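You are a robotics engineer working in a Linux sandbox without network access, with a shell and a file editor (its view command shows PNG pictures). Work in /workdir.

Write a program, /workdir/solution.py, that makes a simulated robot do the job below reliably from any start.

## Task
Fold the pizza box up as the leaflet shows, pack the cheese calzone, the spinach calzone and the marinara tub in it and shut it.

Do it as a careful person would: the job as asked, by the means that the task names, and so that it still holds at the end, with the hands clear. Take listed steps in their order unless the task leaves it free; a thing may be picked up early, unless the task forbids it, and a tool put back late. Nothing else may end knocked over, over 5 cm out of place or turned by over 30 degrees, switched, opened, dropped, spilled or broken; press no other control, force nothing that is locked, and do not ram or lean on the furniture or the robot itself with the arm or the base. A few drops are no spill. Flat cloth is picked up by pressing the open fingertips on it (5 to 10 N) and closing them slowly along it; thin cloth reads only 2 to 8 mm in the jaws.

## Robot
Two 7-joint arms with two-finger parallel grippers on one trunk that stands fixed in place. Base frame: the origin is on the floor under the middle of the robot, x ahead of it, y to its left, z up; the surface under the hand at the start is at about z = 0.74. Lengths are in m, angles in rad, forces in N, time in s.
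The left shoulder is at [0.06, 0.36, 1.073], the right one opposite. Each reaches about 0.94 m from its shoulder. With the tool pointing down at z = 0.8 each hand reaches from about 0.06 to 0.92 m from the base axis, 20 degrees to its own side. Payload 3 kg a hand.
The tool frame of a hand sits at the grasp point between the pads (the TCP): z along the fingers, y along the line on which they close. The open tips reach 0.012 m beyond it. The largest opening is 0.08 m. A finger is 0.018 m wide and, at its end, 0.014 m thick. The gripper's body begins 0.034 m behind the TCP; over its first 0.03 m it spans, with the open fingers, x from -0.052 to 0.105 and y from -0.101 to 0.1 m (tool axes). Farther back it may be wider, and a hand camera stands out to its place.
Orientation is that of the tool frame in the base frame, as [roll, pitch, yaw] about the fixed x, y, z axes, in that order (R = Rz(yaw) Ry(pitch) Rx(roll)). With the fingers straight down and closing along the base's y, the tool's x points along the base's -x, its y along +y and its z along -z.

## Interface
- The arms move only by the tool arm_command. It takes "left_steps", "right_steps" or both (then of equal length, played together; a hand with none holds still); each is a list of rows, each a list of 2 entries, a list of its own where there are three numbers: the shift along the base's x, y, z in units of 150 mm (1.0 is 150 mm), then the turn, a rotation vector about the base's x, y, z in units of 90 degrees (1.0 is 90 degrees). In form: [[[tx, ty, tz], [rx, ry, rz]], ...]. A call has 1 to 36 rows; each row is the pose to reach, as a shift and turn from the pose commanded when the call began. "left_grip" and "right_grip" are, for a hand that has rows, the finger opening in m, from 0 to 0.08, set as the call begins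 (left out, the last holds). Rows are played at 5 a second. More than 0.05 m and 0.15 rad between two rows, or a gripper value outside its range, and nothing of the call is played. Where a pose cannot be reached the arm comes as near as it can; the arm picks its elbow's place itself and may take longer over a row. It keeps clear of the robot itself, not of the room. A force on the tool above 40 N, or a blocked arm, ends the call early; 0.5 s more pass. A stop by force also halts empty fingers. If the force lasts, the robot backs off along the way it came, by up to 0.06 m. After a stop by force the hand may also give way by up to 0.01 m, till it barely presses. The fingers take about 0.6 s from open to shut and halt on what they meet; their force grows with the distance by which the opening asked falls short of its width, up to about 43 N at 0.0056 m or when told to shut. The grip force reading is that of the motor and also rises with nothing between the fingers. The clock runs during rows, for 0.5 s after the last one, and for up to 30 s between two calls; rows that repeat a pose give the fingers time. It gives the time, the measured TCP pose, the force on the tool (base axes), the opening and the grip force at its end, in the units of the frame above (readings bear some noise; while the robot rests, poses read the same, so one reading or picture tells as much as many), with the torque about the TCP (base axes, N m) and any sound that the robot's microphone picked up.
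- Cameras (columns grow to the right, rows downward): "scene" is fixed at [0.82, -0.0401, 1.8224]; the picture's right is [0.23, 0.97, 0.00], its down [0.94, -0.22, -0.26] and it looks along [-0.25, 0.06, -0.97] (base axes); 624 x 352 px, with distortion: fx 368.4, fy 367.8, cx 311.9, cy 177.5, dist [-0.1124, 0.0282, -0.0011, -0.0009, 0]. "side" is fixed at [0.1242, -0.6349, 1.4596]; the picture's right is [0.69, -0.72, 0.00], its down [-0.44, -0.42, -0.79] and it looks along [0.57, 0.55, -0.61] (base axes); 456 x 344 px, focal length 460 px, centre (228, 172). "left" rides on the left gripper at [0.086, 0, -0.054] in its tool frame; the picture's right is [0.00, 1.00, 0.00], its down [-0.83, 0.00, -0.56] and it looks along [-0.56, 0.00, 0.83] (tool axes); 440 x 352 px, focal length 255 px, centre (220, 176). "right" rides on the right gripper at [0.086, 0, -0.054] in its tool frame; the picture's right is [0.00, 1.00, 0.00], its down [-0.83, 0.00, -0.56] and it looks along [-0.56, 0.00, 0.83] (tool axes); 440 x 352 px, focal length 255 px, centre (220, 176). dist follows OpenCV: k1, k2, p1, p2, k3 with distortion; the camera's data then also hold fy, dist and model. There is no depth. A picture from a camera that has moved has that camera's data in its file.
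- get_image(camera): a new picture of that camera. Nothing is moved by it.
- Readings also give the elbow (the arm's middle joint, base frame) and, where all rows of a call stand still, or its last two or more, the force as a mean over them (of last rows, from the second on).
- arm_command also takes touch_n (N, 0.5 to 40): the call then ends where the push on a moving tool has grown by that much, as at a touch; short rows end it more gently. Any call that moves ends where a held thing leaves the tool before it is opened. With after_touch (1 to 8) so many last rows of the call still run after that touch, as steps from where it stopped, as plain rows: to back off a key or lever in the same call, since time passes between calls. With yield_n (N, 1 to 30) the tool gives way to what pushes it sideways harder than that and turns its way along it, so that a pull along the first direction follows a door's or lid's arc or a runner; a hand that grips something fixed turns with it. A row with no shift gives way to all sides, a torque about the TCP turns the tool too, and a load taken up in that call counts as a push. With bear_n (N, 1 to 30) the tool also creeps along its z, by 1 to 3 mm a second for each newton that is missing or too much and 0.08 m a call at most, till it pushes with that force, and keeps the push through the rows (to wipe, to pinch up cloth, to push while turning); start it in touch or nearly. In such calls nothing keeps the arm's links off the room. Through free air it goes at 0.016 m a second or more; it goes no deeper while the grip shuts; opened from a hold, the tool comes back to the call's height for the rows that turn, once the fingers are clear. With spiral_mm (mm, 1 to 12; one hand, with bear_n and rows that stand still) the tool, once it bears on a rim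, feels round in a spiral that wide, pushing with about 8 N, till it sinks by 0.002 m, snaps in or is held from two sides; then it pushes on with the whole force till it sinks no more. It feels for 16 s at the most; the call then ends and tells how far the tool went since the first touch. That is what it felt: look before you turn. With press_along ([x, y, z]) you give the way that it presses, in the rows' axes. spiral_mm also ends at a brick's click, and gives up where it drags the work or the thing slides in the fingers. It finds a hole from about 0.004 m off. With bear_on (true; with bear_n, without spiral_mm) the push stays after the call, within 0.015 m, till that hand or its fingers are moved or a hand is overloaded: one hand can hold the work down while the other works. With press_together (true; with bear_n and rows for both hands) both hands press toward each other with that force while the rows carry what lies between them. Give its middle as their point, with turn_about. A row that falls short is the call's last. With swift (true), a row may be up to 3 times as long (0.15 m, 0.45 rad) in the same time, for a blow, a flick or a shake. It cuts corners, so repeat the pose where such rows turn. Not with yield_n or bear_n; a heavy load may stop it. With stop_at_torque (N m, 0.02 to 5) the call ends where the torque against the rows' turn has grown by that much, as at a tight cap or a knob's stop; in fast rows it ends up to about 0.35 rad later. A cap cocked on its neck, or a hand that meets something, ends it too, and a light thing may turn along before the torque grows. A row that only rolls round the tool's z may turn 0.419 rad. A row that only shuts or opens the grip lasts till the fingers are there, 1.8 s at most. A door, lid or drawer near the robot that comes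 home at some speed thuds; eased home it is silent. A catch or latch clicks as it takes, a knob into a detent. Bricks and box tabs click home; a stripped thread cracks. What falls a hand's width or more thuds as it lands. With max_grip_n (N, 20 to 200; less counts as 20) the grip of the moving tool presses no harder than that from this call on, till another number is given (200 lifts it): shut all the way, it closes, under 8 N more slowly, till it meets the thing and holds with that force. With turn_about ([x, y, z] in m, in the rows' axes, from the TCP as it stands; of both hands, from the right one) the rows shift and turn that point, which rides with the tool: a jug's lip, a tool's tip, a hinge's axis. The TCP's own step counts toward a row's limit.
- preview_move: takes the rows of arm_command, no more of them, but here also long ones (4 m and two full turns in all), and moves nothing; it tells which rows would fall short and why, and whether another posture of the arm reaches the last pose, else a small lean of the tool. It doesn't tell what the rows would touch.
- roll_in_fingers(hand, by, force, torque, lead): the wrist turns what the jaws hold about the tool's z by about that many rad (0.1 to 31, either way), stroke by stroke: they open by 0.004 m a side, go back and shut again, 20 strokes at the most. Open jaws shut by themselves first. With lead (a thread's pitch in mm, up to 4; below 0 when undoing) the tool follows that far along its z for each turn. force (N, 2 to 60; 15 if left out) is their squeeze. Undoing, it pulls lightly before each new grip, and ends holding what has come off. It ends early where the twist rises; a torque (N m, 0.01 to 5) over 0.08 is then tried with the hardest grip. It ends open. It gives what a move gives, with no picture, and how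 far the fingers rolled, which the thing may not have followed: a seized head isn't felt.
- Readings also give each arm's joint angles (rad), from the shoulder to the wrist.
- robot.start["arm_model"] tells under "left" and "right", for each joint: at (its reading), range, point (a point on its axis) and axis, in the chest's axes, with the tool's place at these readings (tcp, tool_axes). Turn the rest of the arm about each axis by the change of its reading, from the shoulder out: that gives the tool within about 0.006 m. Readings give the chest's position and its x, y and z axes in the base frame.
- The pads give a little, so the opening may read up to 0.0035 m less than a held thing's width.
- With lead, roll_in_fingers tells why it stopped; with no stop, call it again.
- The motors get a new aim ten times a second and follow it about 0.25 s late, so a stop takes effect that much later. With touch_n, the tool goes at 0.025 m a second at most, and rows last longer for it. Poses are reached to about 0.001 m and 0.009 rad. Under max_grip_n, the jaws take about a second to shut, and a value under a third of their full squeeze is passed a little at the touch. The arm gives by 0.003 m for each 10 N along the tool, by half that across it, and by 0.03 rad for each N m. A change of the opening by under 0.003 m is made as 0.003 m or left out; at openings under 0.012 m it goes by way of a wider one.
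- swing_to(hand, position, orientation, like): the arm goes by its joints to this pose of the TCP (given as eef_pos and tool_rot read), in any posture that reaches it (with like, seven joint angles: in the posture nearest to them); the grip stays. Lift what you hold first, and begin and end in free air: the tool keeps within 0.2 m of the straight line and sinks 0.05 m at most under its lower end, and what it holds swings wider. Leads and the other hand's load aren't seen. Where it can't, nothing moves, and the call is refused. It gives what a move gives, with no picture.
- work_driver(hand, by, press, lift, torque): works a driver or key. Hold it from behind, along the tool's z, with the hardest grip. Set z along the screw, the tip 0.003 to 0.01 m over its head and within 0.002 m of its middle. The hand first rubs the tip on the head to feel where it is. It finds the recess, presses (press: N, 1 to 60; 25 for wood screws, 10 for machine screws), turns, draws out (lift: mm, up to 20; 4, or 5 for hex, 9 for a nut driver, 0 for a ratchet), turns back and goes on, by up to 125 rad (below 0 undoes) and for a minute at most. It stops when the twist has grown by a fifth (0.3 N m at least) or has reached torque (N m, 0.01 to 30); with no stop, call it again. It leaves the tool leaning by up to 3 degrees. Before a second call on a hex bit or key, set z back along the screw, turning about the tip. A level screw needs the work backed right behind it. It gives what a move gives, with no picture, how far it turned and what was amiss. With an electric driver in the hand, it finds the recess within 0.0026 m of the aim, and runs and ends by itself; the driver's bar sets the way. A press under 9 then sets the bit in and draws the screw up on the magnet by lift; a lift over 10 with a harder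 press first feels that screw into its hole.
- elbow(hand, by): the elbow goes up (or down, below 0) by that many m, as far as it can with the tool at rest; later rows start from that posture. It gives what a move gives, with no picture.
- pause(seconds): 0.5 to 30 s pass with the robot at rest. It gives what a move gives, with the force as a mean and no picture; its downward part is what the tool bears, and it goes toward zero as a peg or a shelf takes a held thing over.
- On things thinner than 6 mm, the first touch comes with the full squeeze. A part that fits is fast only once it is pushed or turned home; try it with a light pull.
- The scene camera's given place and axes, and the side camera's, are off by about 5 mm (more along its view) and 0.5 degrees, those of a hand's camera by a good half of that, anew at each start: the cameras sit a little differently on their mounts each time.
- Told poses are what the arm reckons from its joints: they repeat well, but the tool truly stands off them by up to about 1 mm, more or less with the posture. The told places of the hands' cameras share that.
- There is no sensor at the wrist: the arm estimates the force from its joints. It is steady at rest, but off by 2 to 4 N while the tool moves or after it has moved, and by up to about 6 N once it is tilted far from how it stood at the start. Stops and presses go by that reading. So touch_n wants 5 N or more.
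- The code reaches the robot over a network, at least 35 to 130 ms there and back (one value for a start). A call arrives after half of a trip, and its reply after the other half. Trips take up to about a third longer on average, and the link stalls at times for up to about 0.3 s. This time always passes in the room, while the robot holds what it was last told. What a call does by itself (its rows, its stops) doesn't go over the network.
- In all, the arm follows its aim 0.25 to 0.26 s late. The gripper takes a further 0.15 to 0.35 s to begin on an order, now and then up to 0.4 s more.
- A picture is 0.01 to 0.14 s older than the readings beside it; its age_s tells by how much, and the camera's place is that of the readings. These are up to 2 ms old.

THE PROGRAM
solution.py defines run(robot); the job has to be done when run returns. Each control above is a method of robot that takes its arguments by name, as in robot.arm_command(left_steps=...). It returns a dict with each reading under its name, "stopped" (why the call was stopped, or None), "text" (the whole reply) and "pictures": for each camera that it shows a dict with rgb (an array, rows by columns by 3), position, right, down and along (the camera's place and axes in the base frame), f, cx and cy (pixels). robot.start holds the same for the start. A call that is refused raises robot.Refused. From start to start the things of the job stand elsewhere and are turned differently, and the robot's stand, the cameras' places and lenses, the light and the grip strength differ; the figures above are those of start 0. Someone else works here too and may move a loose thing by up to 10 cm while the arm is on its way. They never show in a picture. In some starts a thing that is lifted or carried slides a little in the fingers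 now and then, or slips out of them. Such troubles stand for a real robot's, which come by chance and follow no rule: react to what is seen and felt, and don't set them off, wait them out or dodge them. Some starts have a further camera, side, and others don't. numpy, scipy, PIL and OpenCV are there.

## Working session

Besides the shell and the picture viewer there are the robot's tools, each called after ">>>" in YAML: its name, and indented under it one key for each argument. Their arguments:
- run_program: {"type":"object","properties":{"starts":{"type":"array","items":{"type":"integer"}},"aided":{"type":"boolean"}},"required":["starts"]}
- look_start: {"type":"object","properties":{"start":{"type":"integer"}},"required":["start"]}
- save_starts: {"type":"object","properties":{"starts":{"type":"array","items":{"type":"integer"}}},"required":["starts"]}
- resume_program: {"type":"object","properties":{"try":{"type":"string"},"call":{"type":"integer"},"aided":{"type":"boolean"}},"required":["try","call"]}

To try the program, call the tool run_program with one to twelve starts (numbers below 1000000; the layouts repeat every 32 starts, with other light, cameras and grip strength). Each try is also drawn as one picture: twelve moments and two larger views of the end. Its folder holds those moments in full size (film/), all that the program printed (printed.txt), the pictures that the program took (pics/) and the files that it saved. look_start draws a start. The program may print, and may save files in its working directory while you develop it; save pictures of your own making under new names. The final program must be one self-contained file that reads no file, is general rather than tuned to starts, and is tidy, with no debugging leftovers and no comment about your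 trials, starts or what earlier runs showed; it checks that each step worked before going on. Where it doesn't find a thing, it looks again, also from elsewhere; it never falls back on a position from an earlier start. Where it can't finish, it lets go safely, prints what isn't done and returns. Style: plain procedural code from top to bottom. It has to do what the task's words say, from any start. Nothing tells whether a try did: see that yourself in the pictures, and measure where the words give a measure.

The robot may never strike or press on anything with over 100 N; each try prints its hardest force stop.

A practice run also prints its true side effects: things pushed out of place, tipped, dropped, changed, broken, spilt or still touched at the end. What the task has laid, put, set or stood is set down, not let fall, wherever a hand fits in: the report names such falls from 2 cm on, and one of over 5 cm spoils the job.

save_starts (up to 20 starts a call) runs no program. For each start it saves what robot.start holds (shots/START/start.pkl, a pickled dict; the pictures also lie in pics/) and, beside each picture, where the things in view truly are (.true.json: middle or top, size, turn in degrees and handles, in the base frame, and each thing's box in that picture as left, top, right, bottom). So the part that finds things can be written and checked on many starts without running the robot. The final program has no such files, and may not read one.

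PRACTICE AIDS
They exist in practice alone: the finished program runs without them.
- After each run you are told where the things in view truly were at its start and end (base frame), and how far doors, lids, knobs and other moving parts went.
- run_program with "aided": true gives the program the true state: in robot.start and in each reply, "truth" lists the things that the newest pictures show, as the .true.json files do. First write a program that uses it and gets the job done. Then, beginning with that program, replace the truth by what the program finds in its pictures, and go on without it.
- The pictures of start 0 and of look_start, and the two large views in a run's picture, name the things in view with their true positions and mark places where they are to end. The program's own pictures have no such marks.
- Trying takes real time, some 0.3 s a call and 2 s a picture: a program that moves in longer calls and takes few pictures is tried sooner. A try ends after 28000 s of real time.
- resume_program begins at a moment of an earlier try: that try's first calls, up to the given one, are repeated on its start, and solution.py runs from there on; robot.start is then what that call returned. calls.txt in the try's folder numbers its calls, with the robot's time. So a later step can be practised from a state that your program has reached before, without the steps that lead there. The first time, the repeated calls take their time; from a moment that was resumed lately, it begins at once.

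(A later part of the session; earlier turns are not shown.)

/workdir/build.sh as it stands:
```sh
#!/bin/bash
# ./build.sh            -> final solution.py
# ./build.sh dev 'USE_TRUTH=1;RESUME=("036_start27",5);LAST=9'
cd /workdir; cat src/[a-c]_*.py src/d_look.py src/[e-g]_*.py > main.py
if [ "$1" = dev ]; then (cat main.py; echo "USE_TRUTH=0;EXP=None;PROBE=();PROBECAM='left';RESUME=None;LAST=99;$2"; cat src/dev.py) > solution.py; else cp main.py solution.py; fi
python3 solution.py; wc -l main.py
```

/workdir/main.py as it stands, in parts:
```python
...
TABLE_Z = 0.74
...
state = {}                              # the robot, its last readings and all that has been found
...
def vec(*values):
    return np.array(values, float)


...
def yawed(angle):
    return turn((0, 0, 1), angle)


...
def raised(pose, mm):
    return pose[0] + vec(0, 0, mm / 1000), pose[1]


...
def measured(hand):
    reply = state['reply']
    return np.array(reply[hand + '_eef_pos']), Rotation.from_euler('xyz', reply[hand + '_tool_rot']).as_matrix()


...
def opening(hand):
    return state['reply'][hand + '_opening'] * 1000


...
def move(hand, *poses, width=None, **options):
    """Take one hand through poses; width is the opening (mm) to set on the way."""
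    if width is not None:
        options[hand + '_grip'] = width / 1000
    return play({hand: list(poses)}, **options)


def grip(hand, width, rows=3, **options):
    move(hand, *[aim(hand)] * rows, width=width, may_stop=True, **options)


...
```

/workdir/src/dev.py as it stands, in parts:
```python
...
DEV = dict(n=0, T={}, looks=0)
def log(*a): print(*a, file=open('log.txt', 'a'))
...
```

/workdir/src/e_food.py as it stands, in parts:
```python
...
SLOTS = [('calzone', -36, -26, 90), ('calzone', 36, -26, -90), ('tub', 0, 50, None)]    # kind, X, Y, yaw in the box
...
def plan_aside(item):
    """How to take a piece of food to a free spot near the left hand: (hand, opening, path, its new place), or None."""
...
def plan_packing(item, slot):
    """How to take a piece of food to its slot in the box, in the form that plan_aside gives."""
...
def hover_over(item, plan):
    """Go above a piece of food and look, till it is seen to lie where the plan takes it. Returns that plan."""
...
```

```bash
cd /workdir && grep -n -B6 -A8 "squeeze" runs/070_start30/log.txt | cut -c1-260 | head -150; cat runs/070_start30/printed.txt; ls runs/070_start30
```

```text
20-[34] travel:271<park:285 SW R(-328.4 -299.8 309.8) F(0.9 -0.1 -0.5) op79.9/0.1
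21-[35] travel:271<hover_over:933 SW L(36.6 329.9 219.4) F(0.4 0.1 -0.6) op79.9/0.1
22-[36] hover_over:934<carry:959  L(36.6 330.1 99.4) F(0.2 0.3 0.9) op79.9/0.0
23-[39] carry:960<clear_work_place:987  L(33.7 329.9 54.6) F(0.8 -0.5 0.5) op79.9/0.0
24-[40] carry:961<clear_work_place:987  L(33.1 330.7 24.5) F(0.2 -0.7 0.7) op79.9/0.2
25-[41] carry:963<clear_work_place:987  L(33.2 330.8 24.7) F(0.2 -0.8 0.8) op79.9/0.1
26:[42] squeeze:909<carry:964  L(33.1 330.7 24.7) F(0.2 -0.7 0.7) op62.6/0.0
27:[43] squeeze:910<carry:964  L(33.2 330.8 24.7) F(0.2 -0.8 0.8) op54.4/0.1
28:[44] squeeze:911<carry:964  L(33.2 330.8 24.6) F(0.2 -0.6 0.8) op52.6/16.9
29-[46] bring:948<carry:967  L(33.5 330.6 31.9) F(1.7 -1.3 -1.0) op52.6/17.0
30-[47] bring:948<carry:967  L(33.3 330.2 62.0) F(0.4 0.6 -0.8) op52.6/16.8
31-[48] bring:948<carry:967  L(55.6 380.4 62.2) F(0.3 -0.6 -1.3) op52.6/17.0
32-[49] bring:948<carry:967  L(78.2 431.1 62.2) F(0.2 -0.7 -0.8) op52.6/17.1
33-[50] bring:948<carry:967  L(101.2 481.7 63.2) F(0.1 -1.4 -0.8) op52.6/16.7
34-[51] bring:948<carry:969  L(101.0 481.7 24.9) F(0.2 -0.6 -0.6) op52.6/19.2
35-[52] carry:973<clear_work_place:987  L(100.9 481.8 24.8) F(0.2 -0.6 -0.3) op58.7/0.2
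36-[53] carry:976<clear_work_place:987  L(101.4 481.6 114.9) F(-0.3 -1.5 -0.9) op58.7/0.1
37-[54] travel:267<hover_over:933  L(100.9 482.1 180.2) F(0.1 0.2 -0.2) op58.7/0.0
38-[55] travel:271<hover_over:933 SW L(135.2 245.0 219.5) F(-0.4 -0.9 0.5) op58.7/0.0
39-[56] hover_over:934<carry:959  L(134.8 245.4 92.1) F(0.2 -0.7 1.0) op77.8/0.0
40-[59] carry:960<clear_work_place:987  L(133.6 246.8 46.7) F(-0.5 0.4 0.2) op77.8/0.1
41-[60] carry:961<clear_work_place:987  L(133.1 246.7 17.0) F(0.1 -0.9 0.9) op77.8/0.0
42-[61] carry:963<clear_work_place:987  L(133.0 246.7 17.0) F(0.2 -0.9 1.1) op77.8/0.1
43:[62] squeeze:909<carry:964  L(133.0 246.7 17.0) F(0.2 -0.9 1.2) op57.6/0.1
44:[63] squeeze:910<carry:964  L(133.0 246.7 17.0) F(0.2 -0.9 1.1) op49.7/0.1
45:[64] squeeze:911<carry:964  L(133.0 246.7 17.0) F(0.1 -1.0 1.2) op45.4/10.3
46-[66] bring:948<carry:967  L(132.9 247.1 24.9) F(0.9 0.5 -0.2) op45.4/10.0
47-[67] bring:948<carry:967  L(133.4 246.5 54.4) F(0.0 -1.6 -1.2) op45.4/10.4
48-[68] bring:948<carry:967  L(182.6 300.8 54.6) F(-0.7 -0.2 0.6) op45.4/9.8
49-[69] bring:948<carry:967  L(232.6 355.3 54.5) F(-0.1 -1.1 0.3) op45.4/9.9
50-[70] bring:948<carry:967  L(282.8 409.0 55.3) F(0.5 -0.3 -0.9) op45.4/9.5
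51-[71] bring:948<carry:969  L(282.5 409.1 17.4) F(-0.4 -0.4 0.7) op45.4/9.7
52-[72] carry:973<clear_work_place:987  L(282.6 409.0 17.3) F(-0.5 -0.4 1.3) op51.1/0.0
53-[73] carry:976<clear_work_place:987  L(282.8 409.8 107.3) F(-0.4 -0.8 0.1) op51.1/0.1
--
376-==== STEP 11 call 466 t=1184.8 cpu=52: pack the first calzone 
377-[467] travel:271<hover_over:933 SW L(-190.6 61.1 219.6) F(1.2 0.4 0.4) op79.6/0.0
378-[468] hover_over:934<carry:959  L(-191.2 61.3 96.4) F(1.1 -0.2 -0.1) op79.6/0.1
379-[471] carry:960<pack:1015  L(-191.8 62.4 51.1) F(0.5 0.2 1.6) op79.6/0.1
380-[472] carry:961<pack:1015  L(-191.4 62.2 20.5) F(0.1 1.5 1.5) op79.6/0.1
381-[473] carry:963<pack:1015  L(-191.4 62.2 20.7) F(0.0 1.5 1.4) op79.6/0.0
382:[474] squeeze:909<carry:964  L(-191.4 62.2 20.7) F(0.0 1.5 1.5) op54.7/0.0
383:[475] squeeze:910<carry:964  L(-191.3 62.2 20.7) F(0.1 1.6 1.4) op50.0/0.0
384:[476] squeeze:911<carry:964  L(-191.3 62.2 20.9) F(0.0 1.4 1.6) op39.6/19.5 stopped in row 4 (left hand): the held thing left the tool; the commanded pose is now the measured one
385:[478] squeeze:909<carry:964  L(-191.2 62.2 20.9) F(0.1 1.5 1.7) op53.3/0.0
386:[479] squeeze:910<carry:964  L(-191.2 62.2 20.9) F(0.0 1.4 1.7) op45.4/0.1
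387:[480] squeeze:911<carry:964  L(-191.1 62.2 21.0) F(0.1 1.5 1.6) op42.8/0.1
388:[482] squeeze:909<carry:964  L(-191.1 62.2 21.0) F(0.1 1.4 1.7) op51.8/0.0
389:[483] squeeze:910<carry:964  L(-191.1 62.3 21.0) F(0.1 1.4 1.6) op43.9/0.1
390:[484] squeeze:911<carry:964  L(-191.2 62.3 21.3) F(0.3 1.4 1.8) op41.4/2.3
391-[486] bring:948<carry:967  L(-191.4 62.1 28.3) F(1.1 -1.1 -0.5) op41.4/2.5
392-[487] bring:948<carry:967  L(-191.6 61.6 86.7) F(0.4 0.7 0.3) op41.4/2.3
393-[488] bring:948<carry:967  L(-252.7 48.4 86.5) F(-0.1 0.1 -1.1) op41.4/2.2
394-[489] bring:948<carry:967  L(-315.2 35.1 86.8) F(-0.3 0.1 0.3) op41.4/2.6
395-[490] bring:948<carry:967  L(-377.2 21.0 86.4) F(0.0 0.6 0.4) op41.4/2.4
396-[491] bring:948<carry:969  L(-377.6 21.5 21.0) F(0.3 0.3 0.2) op41.4/2.6
397-[492] carry:973<pack:1015  L(-377.6 21.4 21.0) F(0.3 0.2 0.9) op47.5/0.1
398-[493] carry:976<pack:1015  L(-377.9 20.5 110.3) F(0.9 0.6 0.7) op47.5/0.1
--
406-FOOD [46, 47, 48] True t(531.0 285.9)0e(-1.0 0.9) c(724.9 283.4)140e(-2.1 0.4) c(622.2 373.7)-169e(-0.8 -0.3)
407-[505] travel:271<hover_over:933 SW L(-285.5 120.6 219.5) F(0.2 0.4 0.1) op79.9/0.0
408-[506] hover_over:934<carry:959  L(-286.0 126.8 93.2) F(0.8 -0.4 0.4) op79.9/0.1
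409-[509] carry:960<pack:1017  L(-287.0 126.9 47.1) F(-0.7 0.0 -0.3) op79.9/0.0
410-[510] carry:961<pack:1017  L(-286.6 126.5 16.9) F(-0.3 -0.1 1.3) op79.9/0.0
411-[511] carry:963<pack:1017  L(-286.6 126.4 17.0) F(-0.3 -0.2 1.4) op79.9/0.0
412:[512] squeeze:909<carry:964  L(-286.6 126.4 17.0) F(-0.3 -0.2 1.4) op55.1/0.2
413:[513] squeeze:910<carry:964  L(-286.6 126.4 17.0) F(-0.2 -0.1 1.3) op47.2/0.1
414:[514] squeeze:911<carry:964  L(-286.6 126.4 17.0) F(-0.2 -0.3 1.3) op45.7/6.0
415-[516] bring:948<carry:967  L(-287.5 126.3 24.9) F(1.2 0.8 0.2) op45.7/6.4
416-[517] bring:948<carry:967  L(-286.7 126.8 83.3) F(1.1 -0.7 0.1) op45.7/5.7
417-[518] bring:948<carry:967  L(-224.0 88.6 84.5) F(1.4 -0.0 -0.8) op45.7/6.0
418-[519] bring:948<carry:967  L(-161.9 50.7 86.5) F(0.6 0.8 -0.2) op45.7/6.5
419-[520] bring:948<carry:967  L(-99.2 13.2 87.2) F(-0.4 1.1 -0.2) op45.7/6.9
420-[521] bring:948<carry:967  L(-36.9 -25.4 88.8) F(0.1 1.1 -1.0) op45.7/6.6
421-[522] bring:948<carry:969  L(-36.4 -25.4 22.7) F(0.5 0.1 -1.2) op45.7/6.4
422-[523] carry:973<pack:1017  L(-36.3 -25.5 22.6) F(2.2 1.1 0.1) op51.5/0.0
--
432-==== STEP 12 call 536 t=1292.6 cpu=60: pack the second calzone 
433-[537] travel:271<hover_over:933 SW L(-375.2 22.5 220.7) F(-0.5 0.4 0.4) op79.6/0.1
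434-[538] hover_over:934<carry:959  L(-374.4 23.9 90.7) F(0.4 0.9 0.1) op79.6/0.1
435-[541] carry:960<pack:1017  L(-376.1 23.0 45.9) F(0.4 -0.8 0.8) op79.6/0.1
436-[542] carry:961<pack:1017  L(-376.6 23.4 16.0) F(0.4 0.1 0.9) op79.6/0.1
437-[543] carry:963<pack:1017  L(-376.6 23.3 15.7) F(0.4 -0.0 0.7) op79.6/0.0
438:[544] squeeze:909<carry:964  L(-376.6 23.3 15.7) F(0.5 -0.0 0.6) op55.4/0.0
439:[545] squeeze:910<carry:964  L(-376.6 23.3 15.7) F(0.4 -0.1 0.7) op47.2/0.0
440:[546] squeeze:911<carry:964  L(-376.6 23.3 15.7) F(0.4 -0.1 0.7) op44.3/0.0
441:[548] squeeze:909<carry:964  L(-376.6 23.3 15.7) F(0.4 -0.0 0.8) op53.3/0.1
442:[549] squeeze:910<carry:964  L(-376.6 23.3 15.7) F(0.4 -0.1 0.7) op45.4/0.1
443:[550] squeeze:911<carry:964  L(-376.6 23.3 15.7) F(0.4 -0.2 0.8) op42.5/0.1
444:[552] squeeze:909<carry:964  L(-376.6 23.3 15.7) F(0.3 -0.1 0.8) op52.2/0.1
445:[553] squeeze:910<carry:964  L(-376.6 23.3 15.7) F(0.4 -0.1 0.8) op44.3/0.0
446:[554] squeeze:911<carry:964  L(-376.6 23.3 15.7) F(0.3 -0.1 0.8) op40.3/5.7
447-[556] bring:948<carry:967  L(-376.7 23.1 23.3) F(0.2 -0.4 -0.6) op40.3/5.9
448-[557] bring:948<carry:967  L(-376.6 23.0 81.5) F(0.5 0.1 -1.3) op40.3/5.6
449-[558] bring:948<carry:967  L(-239.6 7.5 84.0) F(0.1 -0.0 -0.8) op40.3/5.2
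450-[559] bring:948<carry:967  L(-101.0 -9.3 84.8) F(1.0 1.1 -0.2) op40.3/5.8
451-[560] bring:948<carry:967  L(35.8 -25.1 87.1) F(0.4 0.7 -0.3) op40.3/5.6
452-[561] bring:948<carry:969  L(36.2 -25.4 20.9) F(1.4 1.2 -0.8) op40.3/5.6
453-[562] carry:973<pack:1017  L(36.1 -25.5 20.9) F(1.4 1.1 -0.1) op46.4/0.0
454-[563] carry:976<pack:1017  L(36.2 -26.1 110.9) F(1.0 1.4 -0.5) op46.4/0.1
--
461-==== STEP 13 call 572 t=1344.9 cpu=62: pack the marinara tub 
462-[573] travel:271<hover_over:933 SW L(-286.3 -69.6 220.3) F(0.5 0.6 -0.2) op79.9/0.1
463-[574] hover_over:934<carry:959  L(-285.9 -69.4 99.1) F(0.3 -0.1 0.5) op79.9/0.1
464-[577] carry:960<pack:1017  L(-289.7 -69.5 54.5) F(0.3 -0.1 0.7) op79.9/0.1
465-[578] carry:961<pack:1017  L(-289.3 -69.2 23.8) F(-0.4 0.5 0.7) op79.9/0.0
466-[579] carry:963<pack:1017  L(-289.3 -69.3 23.8) F(-0.4 0.5 0.6) op79.9/0.0
467:[580] squeeze:909<carry:964  L(-289.3 -69.3 23.9) F(-0.3 0.6 0.5) op65.2/0.1
468:[581] squeeze:910<carry:964  L(-289.3 -69.3 23.9) F(-0.3 0.6 0.6) op55.1/0.1
469:[582] squeeze:911<carry:964  L(-289.3 -69.3 23.8) F(-0.4 0.6 0.6) op52.9/18.9
470-[584] bring:948<carry:967  L(-289.1 -69.5 31.7) F(0.6 0.3 0.2) op52.9/18.6
471-[585] bring:948<carry:967  L(-289.3 -69.5 89.2) F(0.6 0.1 0.2) op52.9/19.1
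472-[586] bring:948<carry:967  L(-192.4 -29.7 91.5) F(0.5 0.2 -1.3) op52.9/18.9
473-[587] bring:948<carry:967  L(-96.5 10.7 92.1) F(-0.7 0.5 -1.5) op52.9/18.7
474-[588] bring:948<carry:967  L(0.8 50.3 93.1) F(0.4 -0.1 -1.2) op52.9/19.1
475-[589] bring:948<carry:969  L(0.0 50.1 26.9) F(-0.2 0.3 0.8) op52.9/18.6
476-[590] carry:973<pack:1017  L(0.0 50.1 27.0) F(0.0 0.8 -0.1) op58.7/0.0
477-[591] carry:976<pack:1017  L(0.0 50.1 117.9) F(0.4 -0.1 -0.6) op58.7/0.0
The box is folded, packed and shut.
calls.txt
film
film.png
log.txt
looks
pics
printed.txt
solution.py
step00.pkl
step01.pkl
step02.pkl
step03.pkl
step04.pkl
step05.pkl
step06.pkl
step07.pkl
step08.pkl
step09.pkl
step10.pkl
step11.pkl
step12.pkl
step13.pkl
step14.pkl
step15.pkl
```

```bash
cd /workdir && python3 t9.py | grep " sp "; cat exp1.py | head -60; ls runs/066_start38; cat runs/066_start38/log.txt | cut -c1-200 | tail -40
```

```text
057_start1   sp along   1.4 across  -0.7 flip  1 tw    2 z 17.1 44.4/5.0 | 44.4/4.8
057_start21  sp along  -2.9 across  -0.4 flip  1 tw    0 z 17.2 44.9/2.3 44.3/4.1 | 44.3/4.5
057_start21  sp along  -0.6 across  -1.4 flip  1 tw   -2 z 17.5 42.4/19.4 | 42.4/19.5
057_start4   sp along   0.2 across   0.3 flip -1 tw   34 z 23.4 44.9/0.4 40.9/23.0 43.7/4.0 | 43.7/3.9
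057_start4   sp along  -1.7 across  -0.7 flip  1 tw    2 z 17.2 43.7/5.0 | 43.8/4.7
059_start10  sp along  -2.0 across   1.1 flip  1 tw    1 z 17.7 45.0/2.7 43.8/13.5 | 41.1/26.0
059_start10  sp along   0.1 across   0.7 flip -1 tw    0 z 16.5 45.6/0.1 43.5/3.6 | 43.5/3.7
059_start19  sp along  -0.7 across  -1.2 flip  1 tw   -1 z 16.6 41.3/18.2 43.5/2.3 39.8/20.2 | 39.8/19.6
059_start31  sp along   1.2 across   0.0 flip -1 tw   -0 z 20.3 44.6/3.3 | 44.6/3.9
059_start31  sp along   1.7 across  -0.1 flip -1 tw   -1 z 16.6 42.2/19.0 | 42.2/19.9
059_start32  sp along  -2.1 across  -1.4 flip  1 tw    0 z 16.6 46.8/0.1 | 44.8/2.9
059_start33  sp along  -0.9 across  -0.6 flip  1 tw   -0 z 17.0 44.8/3.1 | 44.8/3.0
059_start33  sp along  -0.7 across  -1.1 flip  1 tw    1 z 16.4 44.1/6.0 | 44.1/6.3
060_start15  sp along   1.1 across  -0.9 flip -1 tw   -0 z 17.0 44.8/3.4 | 44.8/3.0
060_start15  sp along  -1.5 across  -1.2 flip  1 tw    0 z 17.4 44.8/2.9 | 44.8/2.5
060_start16  sp along  -2.2 across  -0.5 flip  1 tw   -0 z 16.9 43.9/7.5 | 43.9/7.1
060_start16  sp along  -3.2 across  -0.7 flip  1 tw   -3 z 16.1 42.4/19.3 | 42.4/19.3
060_start38  sp along  -1.9 across  -0.9 flip  1 tw   -0 z 16.9 45.0/3.1 | 45.0/3.0
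060_start38  sp along   1.7 across  -0.9 flip -1 tw    1 z 16.3 43.8/6.8 | 43.8/6.5
060_start44  sp along   0.7 across  -0.4 flip -1 tw    1 z 17.9 41.4/20.8 43.7/3.1 | 43.7/2.6
060_start44  sp along  -1.1 across   0.2 flip  1 tw   -1 z 16.7 44.6/0.4 44.2/2.0 40.3/21.9 | 40.0/22.1
060_start56  sp along   2.1 across   0.7 flip -1 tw   -1 z 16.9 45.2/1.8 42.6/19.6 | 41.5/16.9
060_start56  sp along   1.5 across  -0.3 flip -1 tw   -0 z 16.0 44.7/0.0 | 44.7/0.5
060_start56  sp along   0.6 across  -0.4 flip -1 tw   -2 z 20.2 44.7/0.6 | 44.7/0.1
060_start7   sp along   0.6 across  -1.7 flip -1 tw    0 z 21.1 44.6/4.1 | 44.6/4.3
060_start7   sp along   1.2 across  -1.1 flip -1 tw   -1 z 16.3 44.4/0.1 44.4/0.0 40.3/0.2 | 
060_start7   sp along   0.3 across  -0.1 flip -1 tw    0 z 15.8 44.2/5.9 | 44.2/5.7
067_start2   sp along  -0.6 across  -1.9 flip  1 tw   -0 z 17.0 45.1/2.3 47.1/0.1 53.9/0.0 | 44.2/5.1
067_start2   sp along   1.3 across  -2.2 flip -1 tw   -2 z 15.9 42.7/16.6 | 42.7/16.3
067_start3   sp along   0.7 across  -0.8 flip  1 tw   -0 z 16.5 44.8/2.8 | 44.8/3.1
067_start3   sp along  -0.6 across  -1.0 flip  1 tw    1 z 16.0 44.8/3.3 | 44.8/3.0
067_start5   sp along  -1.4 across  -0.3 flip  1 tw    0 z 19.4 45.0/3.3 | 45.0/3.1
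067_start5   sp along  -2.2 across  -1.1 flip  1 tw   -1 z 16.0 44.8/4.0 | 44.8/3.5
067_start56  sp along   1.8 across   0.7 flip -1 tw   -1 z 16.3 45.2/1.4 47.3/0.1 | 44.7/3.0
067_start56  sp along   1.3 across   0.7 flip -1 tw    0 z 17.0 42.0/17.1 | 42.0/16.6
067_start8   sp along  -0.0 across  -0.3 flip  1 tw    0 z 16.1 44.8/3.2 | 44.8/3.2
067_start8   sp along  -0.2 across  -1.5 flip  1 tw   -4 z 16.7 45.2/2.4 | 45.2/2.2
067_start9   sp along  -0.4 across  -0.1 flip -1 tw    0 z 16.1 44.8/2.8 | 44.8/2.6
068_start11  sp along  -3.1 across  -0.9 flip  1 tw    1 z 16.4 44.0/7.4 | 44.0/7.1
068_start14  sp along  -1.4 across  -0.6 flip  1 tw   -0 z 16.3 45.2/2.6 | 45.2/2.2
068_start14  sp along   0.4 across   0.1 flip -1 tw   -1 z 16.8 44.4/4.1 | 44.4/4.6
068_start17  sp along   0.5 across  -0.6 flip -1 tw   -1 z 16.6 44.9/2.4 | 44.9/2.5
068_start17  sp along   1.6 across   0.6 flip -1 tw   -1 z 16.7 45.2/2.0 47.2/0.1 | 44.6/3.3
068_start17  sp along  -0.1 across  -0.2 flip -1 tw   14 z 16.4 47.2/8.7 | 47.2/8.7
068_start17  sp along   1.3 across  -0.7 flip -1 tw   -0 z 16.6 44.9/2.7 | 44.9/2.3
068_start18  sp along   0.6 across  -1.1 flip -1 tw   -0 z 16.5 44.4/0.3 47.7/0.0 | 43.7/3.5
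068_start22  sp along  -0.2 across   0.1 flip  1 tw   -1 z 15.7 44.0/0.1 45.9/0.1 52.1/0.1 | 42.0/3.2
068_start23  sp along   0.2 across  -1.3 flip -1 tw    1 z 16.8 44.8/3.3 | 44.8/2.8
068_start23  sp along   0.9 across  -0.9 flip -1 tw   -5 z 16.4 44.8/3.4 | 44.8/2.8
068_start25  sp along   0.9 across   1.7 flip -1 tw    0 z 20.1 44.5/4.3 | 44.5/4.3
068_start25  sp along   0.7 across   1.0 flip -1 tw    1 z 16.5 40.1/20.4 45.9/0.1 53.0/0.1 | 39.4/4.0
068_start28  sp along  -1.3 across  -0.3 flip  1 tw    1 z 16.8 45.0/2.2 | 45.0/2.3
068_start28  sp along  -1.3 across  -1.0 flip  1 tw   -0 z 16.8 41.5/18.3 45.9/0.0 | 43.7/2.7
068_start29  sp along  -0.2 across  -1.2 flip -1 tw    2 z 16.3 44.8/3.3 | 44.8/4.4
068_start29  sp along  -1.3 across  -0.8 flip  1 tw   -0 z 15.9 44.0/6.0 | 44.0/6.3
070_start13  sp along   1.5 across   0.3 flip -1 tw    1 z 17.2 44.8/3.4 | 44.8/3.3
070_start13  sp along  -3.1 across  -0.2 flip -1 tw    0 z 16.8 44.8/2.9 | 44.8/3.4
070_start20  sp along  -0.6 across   0.1 flip  1 tw   -0 z 16.9 44.7/3.5 | 44.7/3.3
070_start26  sp along   0.6 across  -1.9 flip  1 tw    1 z 15.9 45.0/2.4 | 45.0/2.2
070_start26  sp along  -1.0 across  -0.1 flip  1 tw    2 z 16.2 42.5/17.8 | 42.5/18.7
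070_start27  sp along  -0.7 across   0.1 flip -1 tw    1 z 16.5 44.9/1.9 | 44.9/2.8
070_start27  sp along  -1.1 across  -1.0 flip -1 tw   -3 z 17.1 44.9/2.6 | 44.9/2.2
070_start30  sp along  -3.0 across   0.5 flip  1 tw   -1 z 20.7 39.6/19.5 45.4/0.1 51.8/0.0 | 41.4/2.5
070_start30  sp along  -1.1 across   0.4 flip  1 tw   -1 z 15.7 44.3/0.0 45.4/0.1 52.2/0.1 | 40.3/5.9
def pusher(hand, back, lid, s, x, clear=22, phi=20):
    hinge, along, normal = lid_frame(back, lid)
    side = SIDE_OF[hand]
    axes = turn((-1, 0, 0), back + lid - 90 - phi) @ yawed(12 * side) @ tool_axes((-side, 0, 0), vec(0, side, 0))
    return on_box(hinge + s * along - clear * normal + (side * x, 0, 0) - axes @ (0, 0, -34), axes)
def push(*places, **options):
    play({hand: [pusher(hand, *place) for place in places] for hand in HANDS}, left_grip=0, right_grip=0, **options)
    log('    cmd', fmt(places[-1])); probe(); log('   z', DEV['T']['pizza box']['centre'][2])
back, lid = state['folds']['back wall'], state['folds']['lid']
for hand in HANDS:
    travel(hand, raised(pusher(hand, back, lid, 135, 190, 28), 120))
push((back, lid, 135, 190, 28), (back, lid, 135, 145, 28))
push((back, lid, 135, 126, 28), (back, lid, 135, 122, 16), (back, lid, 135, 103, 22), step=0.008)
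push(*sweep((back, lid, 135, 103), (60, 4, 132, 103), 5), step=0.015)
push(*sweep((60, 4, 132, 103), (86, 9, 126, 103), 5), step=0.015)
push(*sweep((86, 9, 126, 103), (90, 20, 120, 103), 5), step=0.012)
push(*sweep((90, 20, 120, 103), (90, 38, 120, 103), 5), step=0.012)
push(*sweep((90, 38, 120, 103), (90, 54, 120, 103), 5), step=0.008)
push((90, 56, 120, 116, 20, 24), *sweep((90, 56, 120, 116, 20, 24), (90, 66, 120, 116, 20, 45), 5), step=0.008)
wait(35)
push((90, 66, 120, 116, 35, 45), (90, 50, 120, 120, 35, 35), step=0.01)
push((90, 50, 120, 190, 35, 35))
calls.txt
film
film.png
log.txt
printed.txt
solution.py
[950] <module>:8<run:1704  L(77.2 271.7 16.6) F(0.9 0.2 0.2) op52.5/0.1
[951] <module>:9<run:1704  L(77.2 271.8 16.6) F(0.9 0.3 0.2) op47.4/0.1
[952] <module>:9<run:1704  L(77.1 271.7 16.6) F(0.9 0.2 0.1) op33.0/32.9
[954] <module>:8<run:1704  L(77.1 273.3 16.6) F(0.2 0.4 -0.7) op51.8/0.0
[955] <module>:9<run:1704  L(77.0 273.4 16.4) F(0.1 0.5 -0.1) op46.9/0.0
[956] <module>:9<run:1704  L(77.0 273.4 16.3) F(0.0 0.4 0.0) op35.5/2.9
[958] <module>:8<run:1704  L(77.0 271.5 16.4) F(0.6 -0.3 -1.4) op51.5/0.1
[959] <module>:9<run:1704  L(77.0 271.5 16.4) F(0.5 -0.2 -1.3) op39.7/0.1
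[960] <module>:9<run:1704  L(76.9 271.6 16.4) F(0.3 -0.2 -1.2) op35.4/3.9
[962] <module>:8<run:1704  L(76.8 272.9 16.7) F(1.2 1.0 -0.2) op52.5/0.0
[963] <module>:9<run:1704  L(76.8 272.9 16.5) F(1.3 1.0 -0.2) op41.3/0.1
[964] <module>:9<run:1704  L(76.8 272.9 16.6) F(1.2 1.0 -0.2) op35.5/2.1
[966] <module>:8<run:1704  L(77.1 271.9 16.6) F(2.3 0.3 -0.7) op51.5/0.0
[967] <module>:9<run:1704  L(77.1 271.8 16.6) F(2.1 0.4 -0.7) op46.6/0.1
[968] <module>:9<run:1704  L(77.1 271.8 16.5) F(2.1 0.4 -0.8) op35.4/3.0
[970] <module>:8<run:1704  L(76.6 272.6 16.3) F(1.4 0.0 -0.6) op52.5/0.0
[971] <module>:9<run:1704  L(76.5 272.6 16.2) F(1.3 0.1 -0.6) op40.3/0.1
[972] <module>:9<run:1704  L(77.2 273.3 16.3) F(1.9 -0.0 -1.4) op34.9/6.3 stopped in row 1 (left hand): the held thing left the tool; the commanded pose is now the measured one
[974] <module>:8<run:1704  L(77.0 271.5 17.4) F(1.4 0.2 -1.1) op51.8/0.1
[975] <module>:9<run:1704  L(77.0 271.5 16.9) F(0.9 -0.0 -0.4) op46.9/0.1
[976] <module>:9<run:1704  L(77.0 271.5 16.9) F(0.9 -0.1 -0.4) op35.5/3.2
[978] <module>:8<run:1704  L(76.2 272.8 16.8) F(1.8 -0.4 -0.6) op52.5/0.0
[979] <module>:9<run:1704  L(76.2 272.7 16.7) F(1.6 -0.2 -0.5) op48.3/0.1
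[980] <module>:9<run:1704  L(76.2 272.7 16.7) F(1.6 -0.5 -0.7) op34.9/6.0
[982] <module>:8<run:1704  L(76.7 272.2 16.7) F(0.5 -0.1 -1.2) op51.8/0.0
[983] <module>:9<run:1704  L(76.7 272.2 16.7) F(0.5 0.0 -1.1) op37.9/0.0
[984] <module>:9<run:1704  L(76.7 272.2 16.7) F(0.6 -0.1 -1.0) op35.5/3.1
[986] <module>:8<run:1704  L(76.1 272.8 17.0) F(1.3 0.0 -1.0) op51.5/0.1
[987] <module>:9<run:1704  L(76.1 272.8 16.9) F(1.2 0.1 -1.0) op38.6/0.1
[988] <module>:9<run:1704  L(76.4 272.9 17.1) F(0.7 -0.2 0.2) op35.4/3.3
[990] <module>:8<run:1704  L(77.2 272.1 16.9) F(0.1 -0.3 -1.0) op52.5/0.1
[991] <module>:9<run:1704  L(77.2 272.1 16.9) F(-0.0 -0.2 -0.9) op48.3/0.0
[992] <module>:9<run:1704  L(77.1 272.1 16.9) F(-0.0 -0.4 -1.0) op36.6/0.0
XX (20, 5, 1) 39 2 3 5 5 0 3 E31 3 5 0 6 6 S 4 4 0 6 3 7 3 4 4 4 3 4 4 4 4 4 6 E34 E34 6 S 4 6 4 3 S
XX (20, 3.2, 6) 38 3 4 3 4 6 2 4 4 4 3 4 7 4 6 S 3 S 6 4 3 4 4 4 E34 5 3 3 4 4 5 5 4 4 3 4 4 2 4
XX (20, 12, 6) 41 3 4 4 S 5 7 0 S E32 3 E32 3 S 4 E33 3 4 S 3 7 4 4 4 5 4 5 4 E34 7 4 4 4 4 6 E34 E34 3 3 4 6 0
XX (200, 3.2, 6) 35 0 4 4 E11 E30 S 4 3 2 4 S 3 3 6 S E33 7 5 5 4 4 4 4 4 4 4 4 4 E34 E34 E33 E34 E33 3 4
XX (200, 12, 6) 44 1 6 4 4 E26 6 4 4 2 E32 4 4 4 3 4 4 S 4 4 S 7 7 7 4 4 4 4 4 4 S E34 2 4 5 4 4 4 E34 E35 S S E34 E33 3
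XX (20, 5, 6) 43 0 0 3 4 S 3 4 3 4 3 0 4 4 E33 E32 3 3 4 3 0 3 4 4 5 4 4 4 4 4 5 4 E33 3 2 3 S E33 E34 4 3 3 E33 4
XX 239 34.399999999999984
```

```bash
cd /workdir
cat > exp.py <<'E'
LAST = -1
def truth_of(name):
    state['robot'].get_image(camera='left')
    return [t for k, t in DEV['T'].items() if name in k][0]
rng = np.random.default_rng(1)
def ff(): return state['reply']['left_finger_force']
for name, cycles in (('spinach', 14), ('cheese', 6)):
    t = [t for k, t in DEV['T'].items() if name in k]
    if not t:
        state['robot'].get_image(camera='scene'); t = [t for k, t in DEV['T'].items() if name in k]
    t = t[0]
    item = min(state['food'], key=lambda it: np.linalg.norm(it['at'] - t['centre'][:2]))
    hand, width, path, goal = hover_over(item, lambda it: plan_aside(it) or plan_packing(it, SLOTS[0]))
    log('XX', name, hand, width, path[0])
    base = path[0]
    move(hand, raised(base, 75), raised(base, 30), width=width)
    res = []
    for c in range(cycles):
        g = (base[0] + base[1] @ vec(rng.uniform(-2, 2), rng.uniform(-1.5, 1.5), 0) / 1000, yawed(rng.uniform(-2, 2)) @ base[1])
        move(hand, g, touch_n=7); move(hand, g)
        grip(hand, 55, rows=1, max_grip_n=20); grip(hand, 48.5, rows=4)
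        move(hand, raised(g, 16))
        grip(hand, 44.4, rows=4); w0 = opening(hand); f0 = ff()
        st = move(hand, g, step=0.004, may_stop=True)
        w1, f1, fz = opening(hand), ff(), state['reply']['left_contact_force'][2]
        z = (measured(hand)[0][2] - TABLE_Z) * 1000
        st2 = move(hand, raised(g, 20), may_stop=True)
        w2, f2 = opening(hand), ff()
        tz = (truth_of(name)['centre'][2] - TABLE_Z) * 1000
        move(hand, raised(g, 0.5), may_stop=True)
        grip(hand, 58, rows=4)
        move(hand, raised(g, 30))
        log(f'XX {name} air {w0:.1f}/{f0} down {w1:.1f}/{f1} fz {fz} z {z:.1f} {st} lifted {w2:.1f}/{f2} {st2} tz {tz:.1f}')
    move(hand, raised(base, 90))
E
./build.sh dev 'RESUME=["070_start30",11];LAST=11;EXP="exp.py"'; sed -n 460,468p runs/070_start30/calls.txt | cut -c1-150
```

```text
1645 main.py
460 1176.6 s swing_to
461 1177.7 s pause
462 1177.8 s get_image
463 1180.5 s swing_to
464 1181.6 s pause
465 1181.8 s get_image
466 1184.8 s pause
467 1189.2 s swing_to
468 1190.6 s arm_command
```

>>> resume_program:
  try: "070_start30"
  call: 465
  aided: true

```text
start 30: the program ran to its end; ended at 1504 s after 254 calls; force stops 1, the hardest at 40 N; side effects: none; picture: runs/071_start30/film.png
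truly, at the start (base frame, m): pizza box middle [0.614, -0.2, 0.741], turned -158.0 degrees; cheese calzone middle [0.648, 0.076, 0.753], turned -40.0 degrees; pizza box inside top [0.615, -0.202, 0.743], turned -158.0 degrees; spinach calzone middle [0.664, 0.189, 0.753], turned 10.0 degrees; marinara tub middle [0.525, 0.118, 0.754], turned 44.0 degrees; pizza box right side middle [0.504, -0.244, 0.741], turned to 0.0 degrees (shut 90.0, open 0.0); pizza box right back ear middle [0.55, -0.358, 0.741], turned to 0.0 degrees (shut 90.0, open 0.0); pizza box right front ear middle [0.459, -0.13, 0.741], turned to -0.0 degrees (shut 90.0, open 0.0); pizza box inner wall middle [0.547, -0.031, 0.741], turned to 0.0 degrees (shut 90.0, open 0.0); pizza box back wall middle [0.66, -0.315, 0.741], turned to -0.0 degrees (shut 90.0, open 0.0); pizza box front wall middle [0.569, -0.086, 0.741], turned to -0.0 degrees (shut 90.0, open 0.0); pizza box wall top middle [0.558, -0.058, 0.741], turned to -0.0 degrees (shut 90.0, open 0.0); pizza box right lid wing middle [0.604, -0.468, 0.741], turned to 0.0 degrees (shut 90.0, open 0.0); pizza box left front ear middle [0.679, -0.043, 0.741], turned to -0.0 degrees (shut 90.0, open 0.0); pizza box lid middle [0.703, -0.425, 0.741], turned to 0.0 degrees (shut 90.0, open 0.0); pizza box left side middle [0.724, -0.157, 0.741], turned to 0.0 degrees (shut 90.0, open 0.0)
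truly, at the end (base frame, m): pizza box middle [0.599, -0.003, 0.741], turned 90.0 degrees; cheese calzone middle [0.728, 0.284, 0.753], turned -41.0 degrees; pizza box inside top [0.597, -0.003, 0.743], turned 90.0 degrees; spinach calzone middle [0.665, 0.188, 0.753], turned 11.0 degrees; marinara tub middle [0.532, 0.285, 0.754], turned 44.0 degrees; pizza box right front ear middle [0.692, 0.06, 0.768], turned to 89.6 degrees (shut 90.0, open 0.0); pizza box right side middle [0.599, 0.089, 0.768], turned to 89.2 degrees (shut 90.0, open 0.0); pizza box wall top middle [0.692, -0.003, 0.795], turned to 90.5 degrees (shut 90.0, open 0.0); pizza box front wall middle [0.696, -0.003, 0.768], turned to 89.5 degrees (shut 90.0, open 0.0); pizza box inner wall middle [0.689, -0.003, 0.768], turned to 88.8 degrees (shut 90.0, open 0.0); pizza box right back ear middle [0.502, 0.06, 0.768], turned to 83.5 degrees (shut 90.0, open 0.0); pizza box left front ear middle [0.692, -0.065, 0.768], turned to 89.6 degrees (shut 90.0, open 0.0); pizza box back wall middle [0.479, -0.003, 0.754], turned to 28.7 degrees (shut 90.0, open 0.0); pizza box right lid wing middle [0.38, 0.096, 0.827], turned to 55.5 degrees (shut 90.0, open 0.0); pizza box left side middle [0.599, -0.095, 0.768], turned to 89.2 degrees (shut 90.0, open 0.0); box leaflet middle [0.957, -0.068, 0.873], turned -91.0 degrees
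truly, parts that move: pizza box right side turns from 90 (shut) to 0 (open) degrees: 0 at the start, 0 to 103.5 on the way, 89.2 at the end; pizza box right back ear turns from 90 (shut) to 0 (open) degrees: 0 at the start, -0.3 to 122.9 on the way, 83.5 at the end; pizza box right front ear turns from 90 (shut) to 0 (open) degrees: -0 at the start, -0.1 to 107.5 on the way, 89.6 at the end; pizza box inner wall turns from 90 (shut) to 0 (open) degrees: 0 at the start, 0 to 107.9 on the way, 88.8 at the end; pizza box back wall turns from 90 (shut) to 0 (open) degrees: -0 at the start, -1 to 37.8 on the way, 28.7 at the end; pizza box front wall turns from 90 (shut) to 0 (open) degrees: -0 at the start, -0 to 100.1 on the way, 89.5 at the end; pizza box wall top turns from 90 (shut) to 0 (open) degrees: -0 at the start, -0 to 98.2 on the way, 90.5 at the end; pizza box right lid wing turns from 90 (shut) to 0 (open) degrees: 0 at the start, -0.2 to 114.6 on the way, 55.5 at the end
```

```bash
cd /workdir && grep XX runs/071_start30/log.txt | cut -c1-200; sed -n 1,40p runs/071_start30/log.txt | cut -c1-200
```

```text
XX spinach left 78 (array([0.7, 0.2, 0.8]), array([[-1. , -0.2,  0. ],
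XX spinach air 45.0/0.0 down 44.3/4.2 fz 3.5 z 22.6 False lifted 44.3/4.1 False tz 31.0
XX spinach air 43.9/0.0 down 43.9/0.0 fz 0.6 z 21.0 False lifted 43.9/0.1 False tz 13.0
XX spinach air 43.9/0.1 down 43.9/0.0 fz 1.6 z 21.7 False lifted 43.9/0.1 False tz 13.0
XX spinach air 44.6/0.0 down 44.6/0.1 fz 1.2 z 20.8 False lifted 44.6/0.0 False tz 13.0
XX spinach air 44.6/0.0 down 44.6/0.0 fz 0.2 z 20.9 False lifted 44.6/0.0 False tz 13.0
XX spinach air 44.6/0.0 down 44.6/0.1 fz 1.1 z 21.5 False lifted 44.6/0.1 False tz 13.0
XX spinach air 44.6/0.0 down 44.6/0.1 fz 1.8 z 21.6 False lifted 44.6/0.0 False tz 13.0
XX spinach air 44.6/0.1 down 44.6/0.1 fz 0.2 z 21.3 False lifted 44.6/0.2 False tz 13.0
XX spinach air 44.6/0.1 down 44.6/0.0 fz 1.3 z 21.1 False lifted 44.6/0.1 False tz 13.0
XX spinach air 44.6/0.1 down 44.6/0.1 fz 0.3 z 21.1 False lifted 44.6/0.0 False tz 13.0
XX spinach air 44.6/0.1 down 44.6/0.1 fz 1.3 z 21.7 False lifted 44.6/0.1 False tz 13.0
XX spinach air 43.9/0.2 down 43.9/0.0 fz 0.1 z 21.1 False lifted 43.9/0.0 False tz 13.0
XX spinach air 43.9/0.0 down 43.9/0.1 fz 1.6 z 21.1 False lifted 43.9/0.1 False tz 13.0
XX spinach air 43.9/0.1 down 43.9/0.1 fz 1.3 z 21.0 False lifted 43.9/0.2 False tz 13.0
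XX cheese left 78 (array([0.7, 0.3, 0.8]), array([[-0.8,  0.7,  0. ],
XX cheese air 45.4/0.0 down 45.4/7.9 fz 6.2 z 19.2 False lifted 45.4/8.3 False tz 29.0
XX cheese air 44.3/0.0 down 45.0/7.5 fz 10.6 z 22.2 False lifted 45.0/7.0 False tz 26.0
XX cheese air 44.3/0.1 down 45.4/7.2 fz 10.3 z 20.3 False lifted 45.4/7.8 False tz 28.0
XX cheese air 44.3/0.1 down 45.4/6.0 fz 8.9 z 20.0 False lifted 45.4/5.4 False tz 29.0
XX cheese air 44.6/0.0 down 45.4/7.4 fz 8.9 z 21.4 False lifted 45.4/7.9 False tz 28.0
XX cheese air 44.6/0.1 down 45.4/7.4 fz 7.7 z 19.9 False lifted 45.4/7.4 False tz 30.0
[468] travel:271<hover_over:933 SW L(-190.6 61.2 219.6) F(0.3 1.0 0.2) op79.6/0.0
[469] hover_over:934<<module>:13  L(-190.3 60.8 96.5) F(0.5 1.5 1.0) op79.6/0.2
XX spinach left 78 (array([0.7, 0.2, 0.8]), array([[-1. , -0.2,  0. ],
       [-0.2,  1. , -0.1],
       [ 0. , -0.1, -1. ]]))
[472] <module>:16<run:1722  L(-191.4 62.0 51.6) F(0.6 0.9 1.1) op79.6/0.0
[473] <module>:20<run:1722  L(-193.0 61.7 21.3) F(0.1 0.5 0.4) op79.6/0.0
[474] <module>:20<run:1722  L(-193.1 61.7 21.3) F(0.2 0.5 0.3) op79.6/0.1
[475] <module>:21<run:1722  L(-193.1 61.7 21.3) F(0.1 0.6 0.4) op54.7/0.0
[476] <module>:21<run:1722  L(-193.1 61.7 21.3) F(0.1 0.5 0.4) op50.0/0.1
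[477] <module>:22<run:1722  L(-192.7 62.0 36.9) F(0.1 0.7 -0.3) op50.0/0.0
[478] <module>:23<run:1722  L(-192.6 62.1 37.1) F(0.3 0.8 -0.1) op45.0/0.0
[479] <module>:24<run:1722  L(-192.1 62.8 22.6) F(1.1 0.9 3.5) op44.3/4.2
[480] <module>:27<run:1722  L(-192.7 61.8 40.4) F(0.7 0.5 -0.3) op44.3/4.1
[482] <module>:30<run:1722  L(-193.2 61.9 21.4) F(0.1 0.9 -0.6) op44.6/0.2
[483] <module>:31<run:1722  L(-193.2 61.9 21.4) F(0.1 0.8 -0.7) op58.0/0.0
[484] <module>:32<run:1722  L(-192.8 62.1 50.6) F(-0.2 1.3 -0.1) op58.0/0.1
XX spinach air 45.0/0.0 down 44.3/4.2 fz 3.5 z 22.6 False lifted 44.3/4.1 False tz 31.0
[485] <module>:20<run:1722  L(-190.4 60.8 21.3) F(1.0 0.1 0.9) op58.0/0.0
[486] <module>:20<run:1722  L(-190.5 60.6 21.2) F(0.9 0.3 0.8) op58.0/0.0
[487] <module>:21<run:1722  L(-190.5 60.7 21.2) F(1.1 0.2 0.8) op54.7/0.1
[488] <module>:21<run:1722  L(-190.5 60.7 21.2) F(1.1 0.2 0.7) op47.9/0.1
[489] <module>:22<run:1722  L(-190.8 60.2 36.6) F(0.8 -0.5 0.1) op47.9/0.1
[490] <module>:23<run:1722  L(-190.7 60.3 36.9) F(0.7 -0.6 0.3) op43.9/0.0
[491] <module>:24<run:1722  L(-190.3 60.7 21.0) F(-0.8 1.4 0.6) op43.9/0.0
[492] <module>:27<run:1722  L(-190.8 60.0 40.9) F(1.2 0.8 0.5) op43.9/0.1
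[494] <module>:30<run:1722  L(-190.5 60.4 22.1) F(0.2 0.9 0.7) op43.9/0.1
[495] <module>:31<run:1722  L(-190.5 60.3 22.0) F(0.2 0.9 0.7) op58.0/0.1
[496] <module>:32<run:1722  L(-190.4 60.0 51.0) F(0.4 -0.1 0.9) op58.0/0.0
XX spinach air 43.9/0.0 down 43.9/0.0 fz 0.6 z 21.0 False lifted 43.9/0.1 False tz 13.0
[497] <module>:20<run:1722  L(-190.9 61.2 21.9) F(0.5 1.2 0.7) op58.0/0.0
[498] <module>:20<run:1722  L(-190.9 61.0 21.8) F(0.5 1.1 0.7) op58.0/0.1
[499] <module>:21<run:1722  L(-190.9 61.0 21.9) F(0.5 1.2 0.5) op55.1/0.0
[500] <module>:21<run:1722  L(-190.9 61.0 21.9) F(0.5 1.2 0.6) op50.0/0.0
[501] <module>:22<run:1722  L(-191.0 60.3 36.7) F(1.2 -0.1 -0.1) op50.0/0.1
[502] <module>:23<run:1722  L(-190.9 60.5 37.1) F(0.7 0.3 1.0) op43.9/0.1
[503] <module>:24<run:1722  L(-190.6 61.3 21.7) F(0.7 -0.5 1.6) op43.9/0.0
[504] <module>:27<run:1722  L(-190.9 60.7 40.6) F(0.6 0.9 0.3) op43.9/0.1
[506] <module>:30<run:1722  L(-190.7 61.6 22.8) F(0.9 0.4 1.4) op43.9/0.0
[507] <module>:31<run:1722  L(-191.1 61.1 21.9) F(-1.0 0.8 0.7) op58.0/0.1
```

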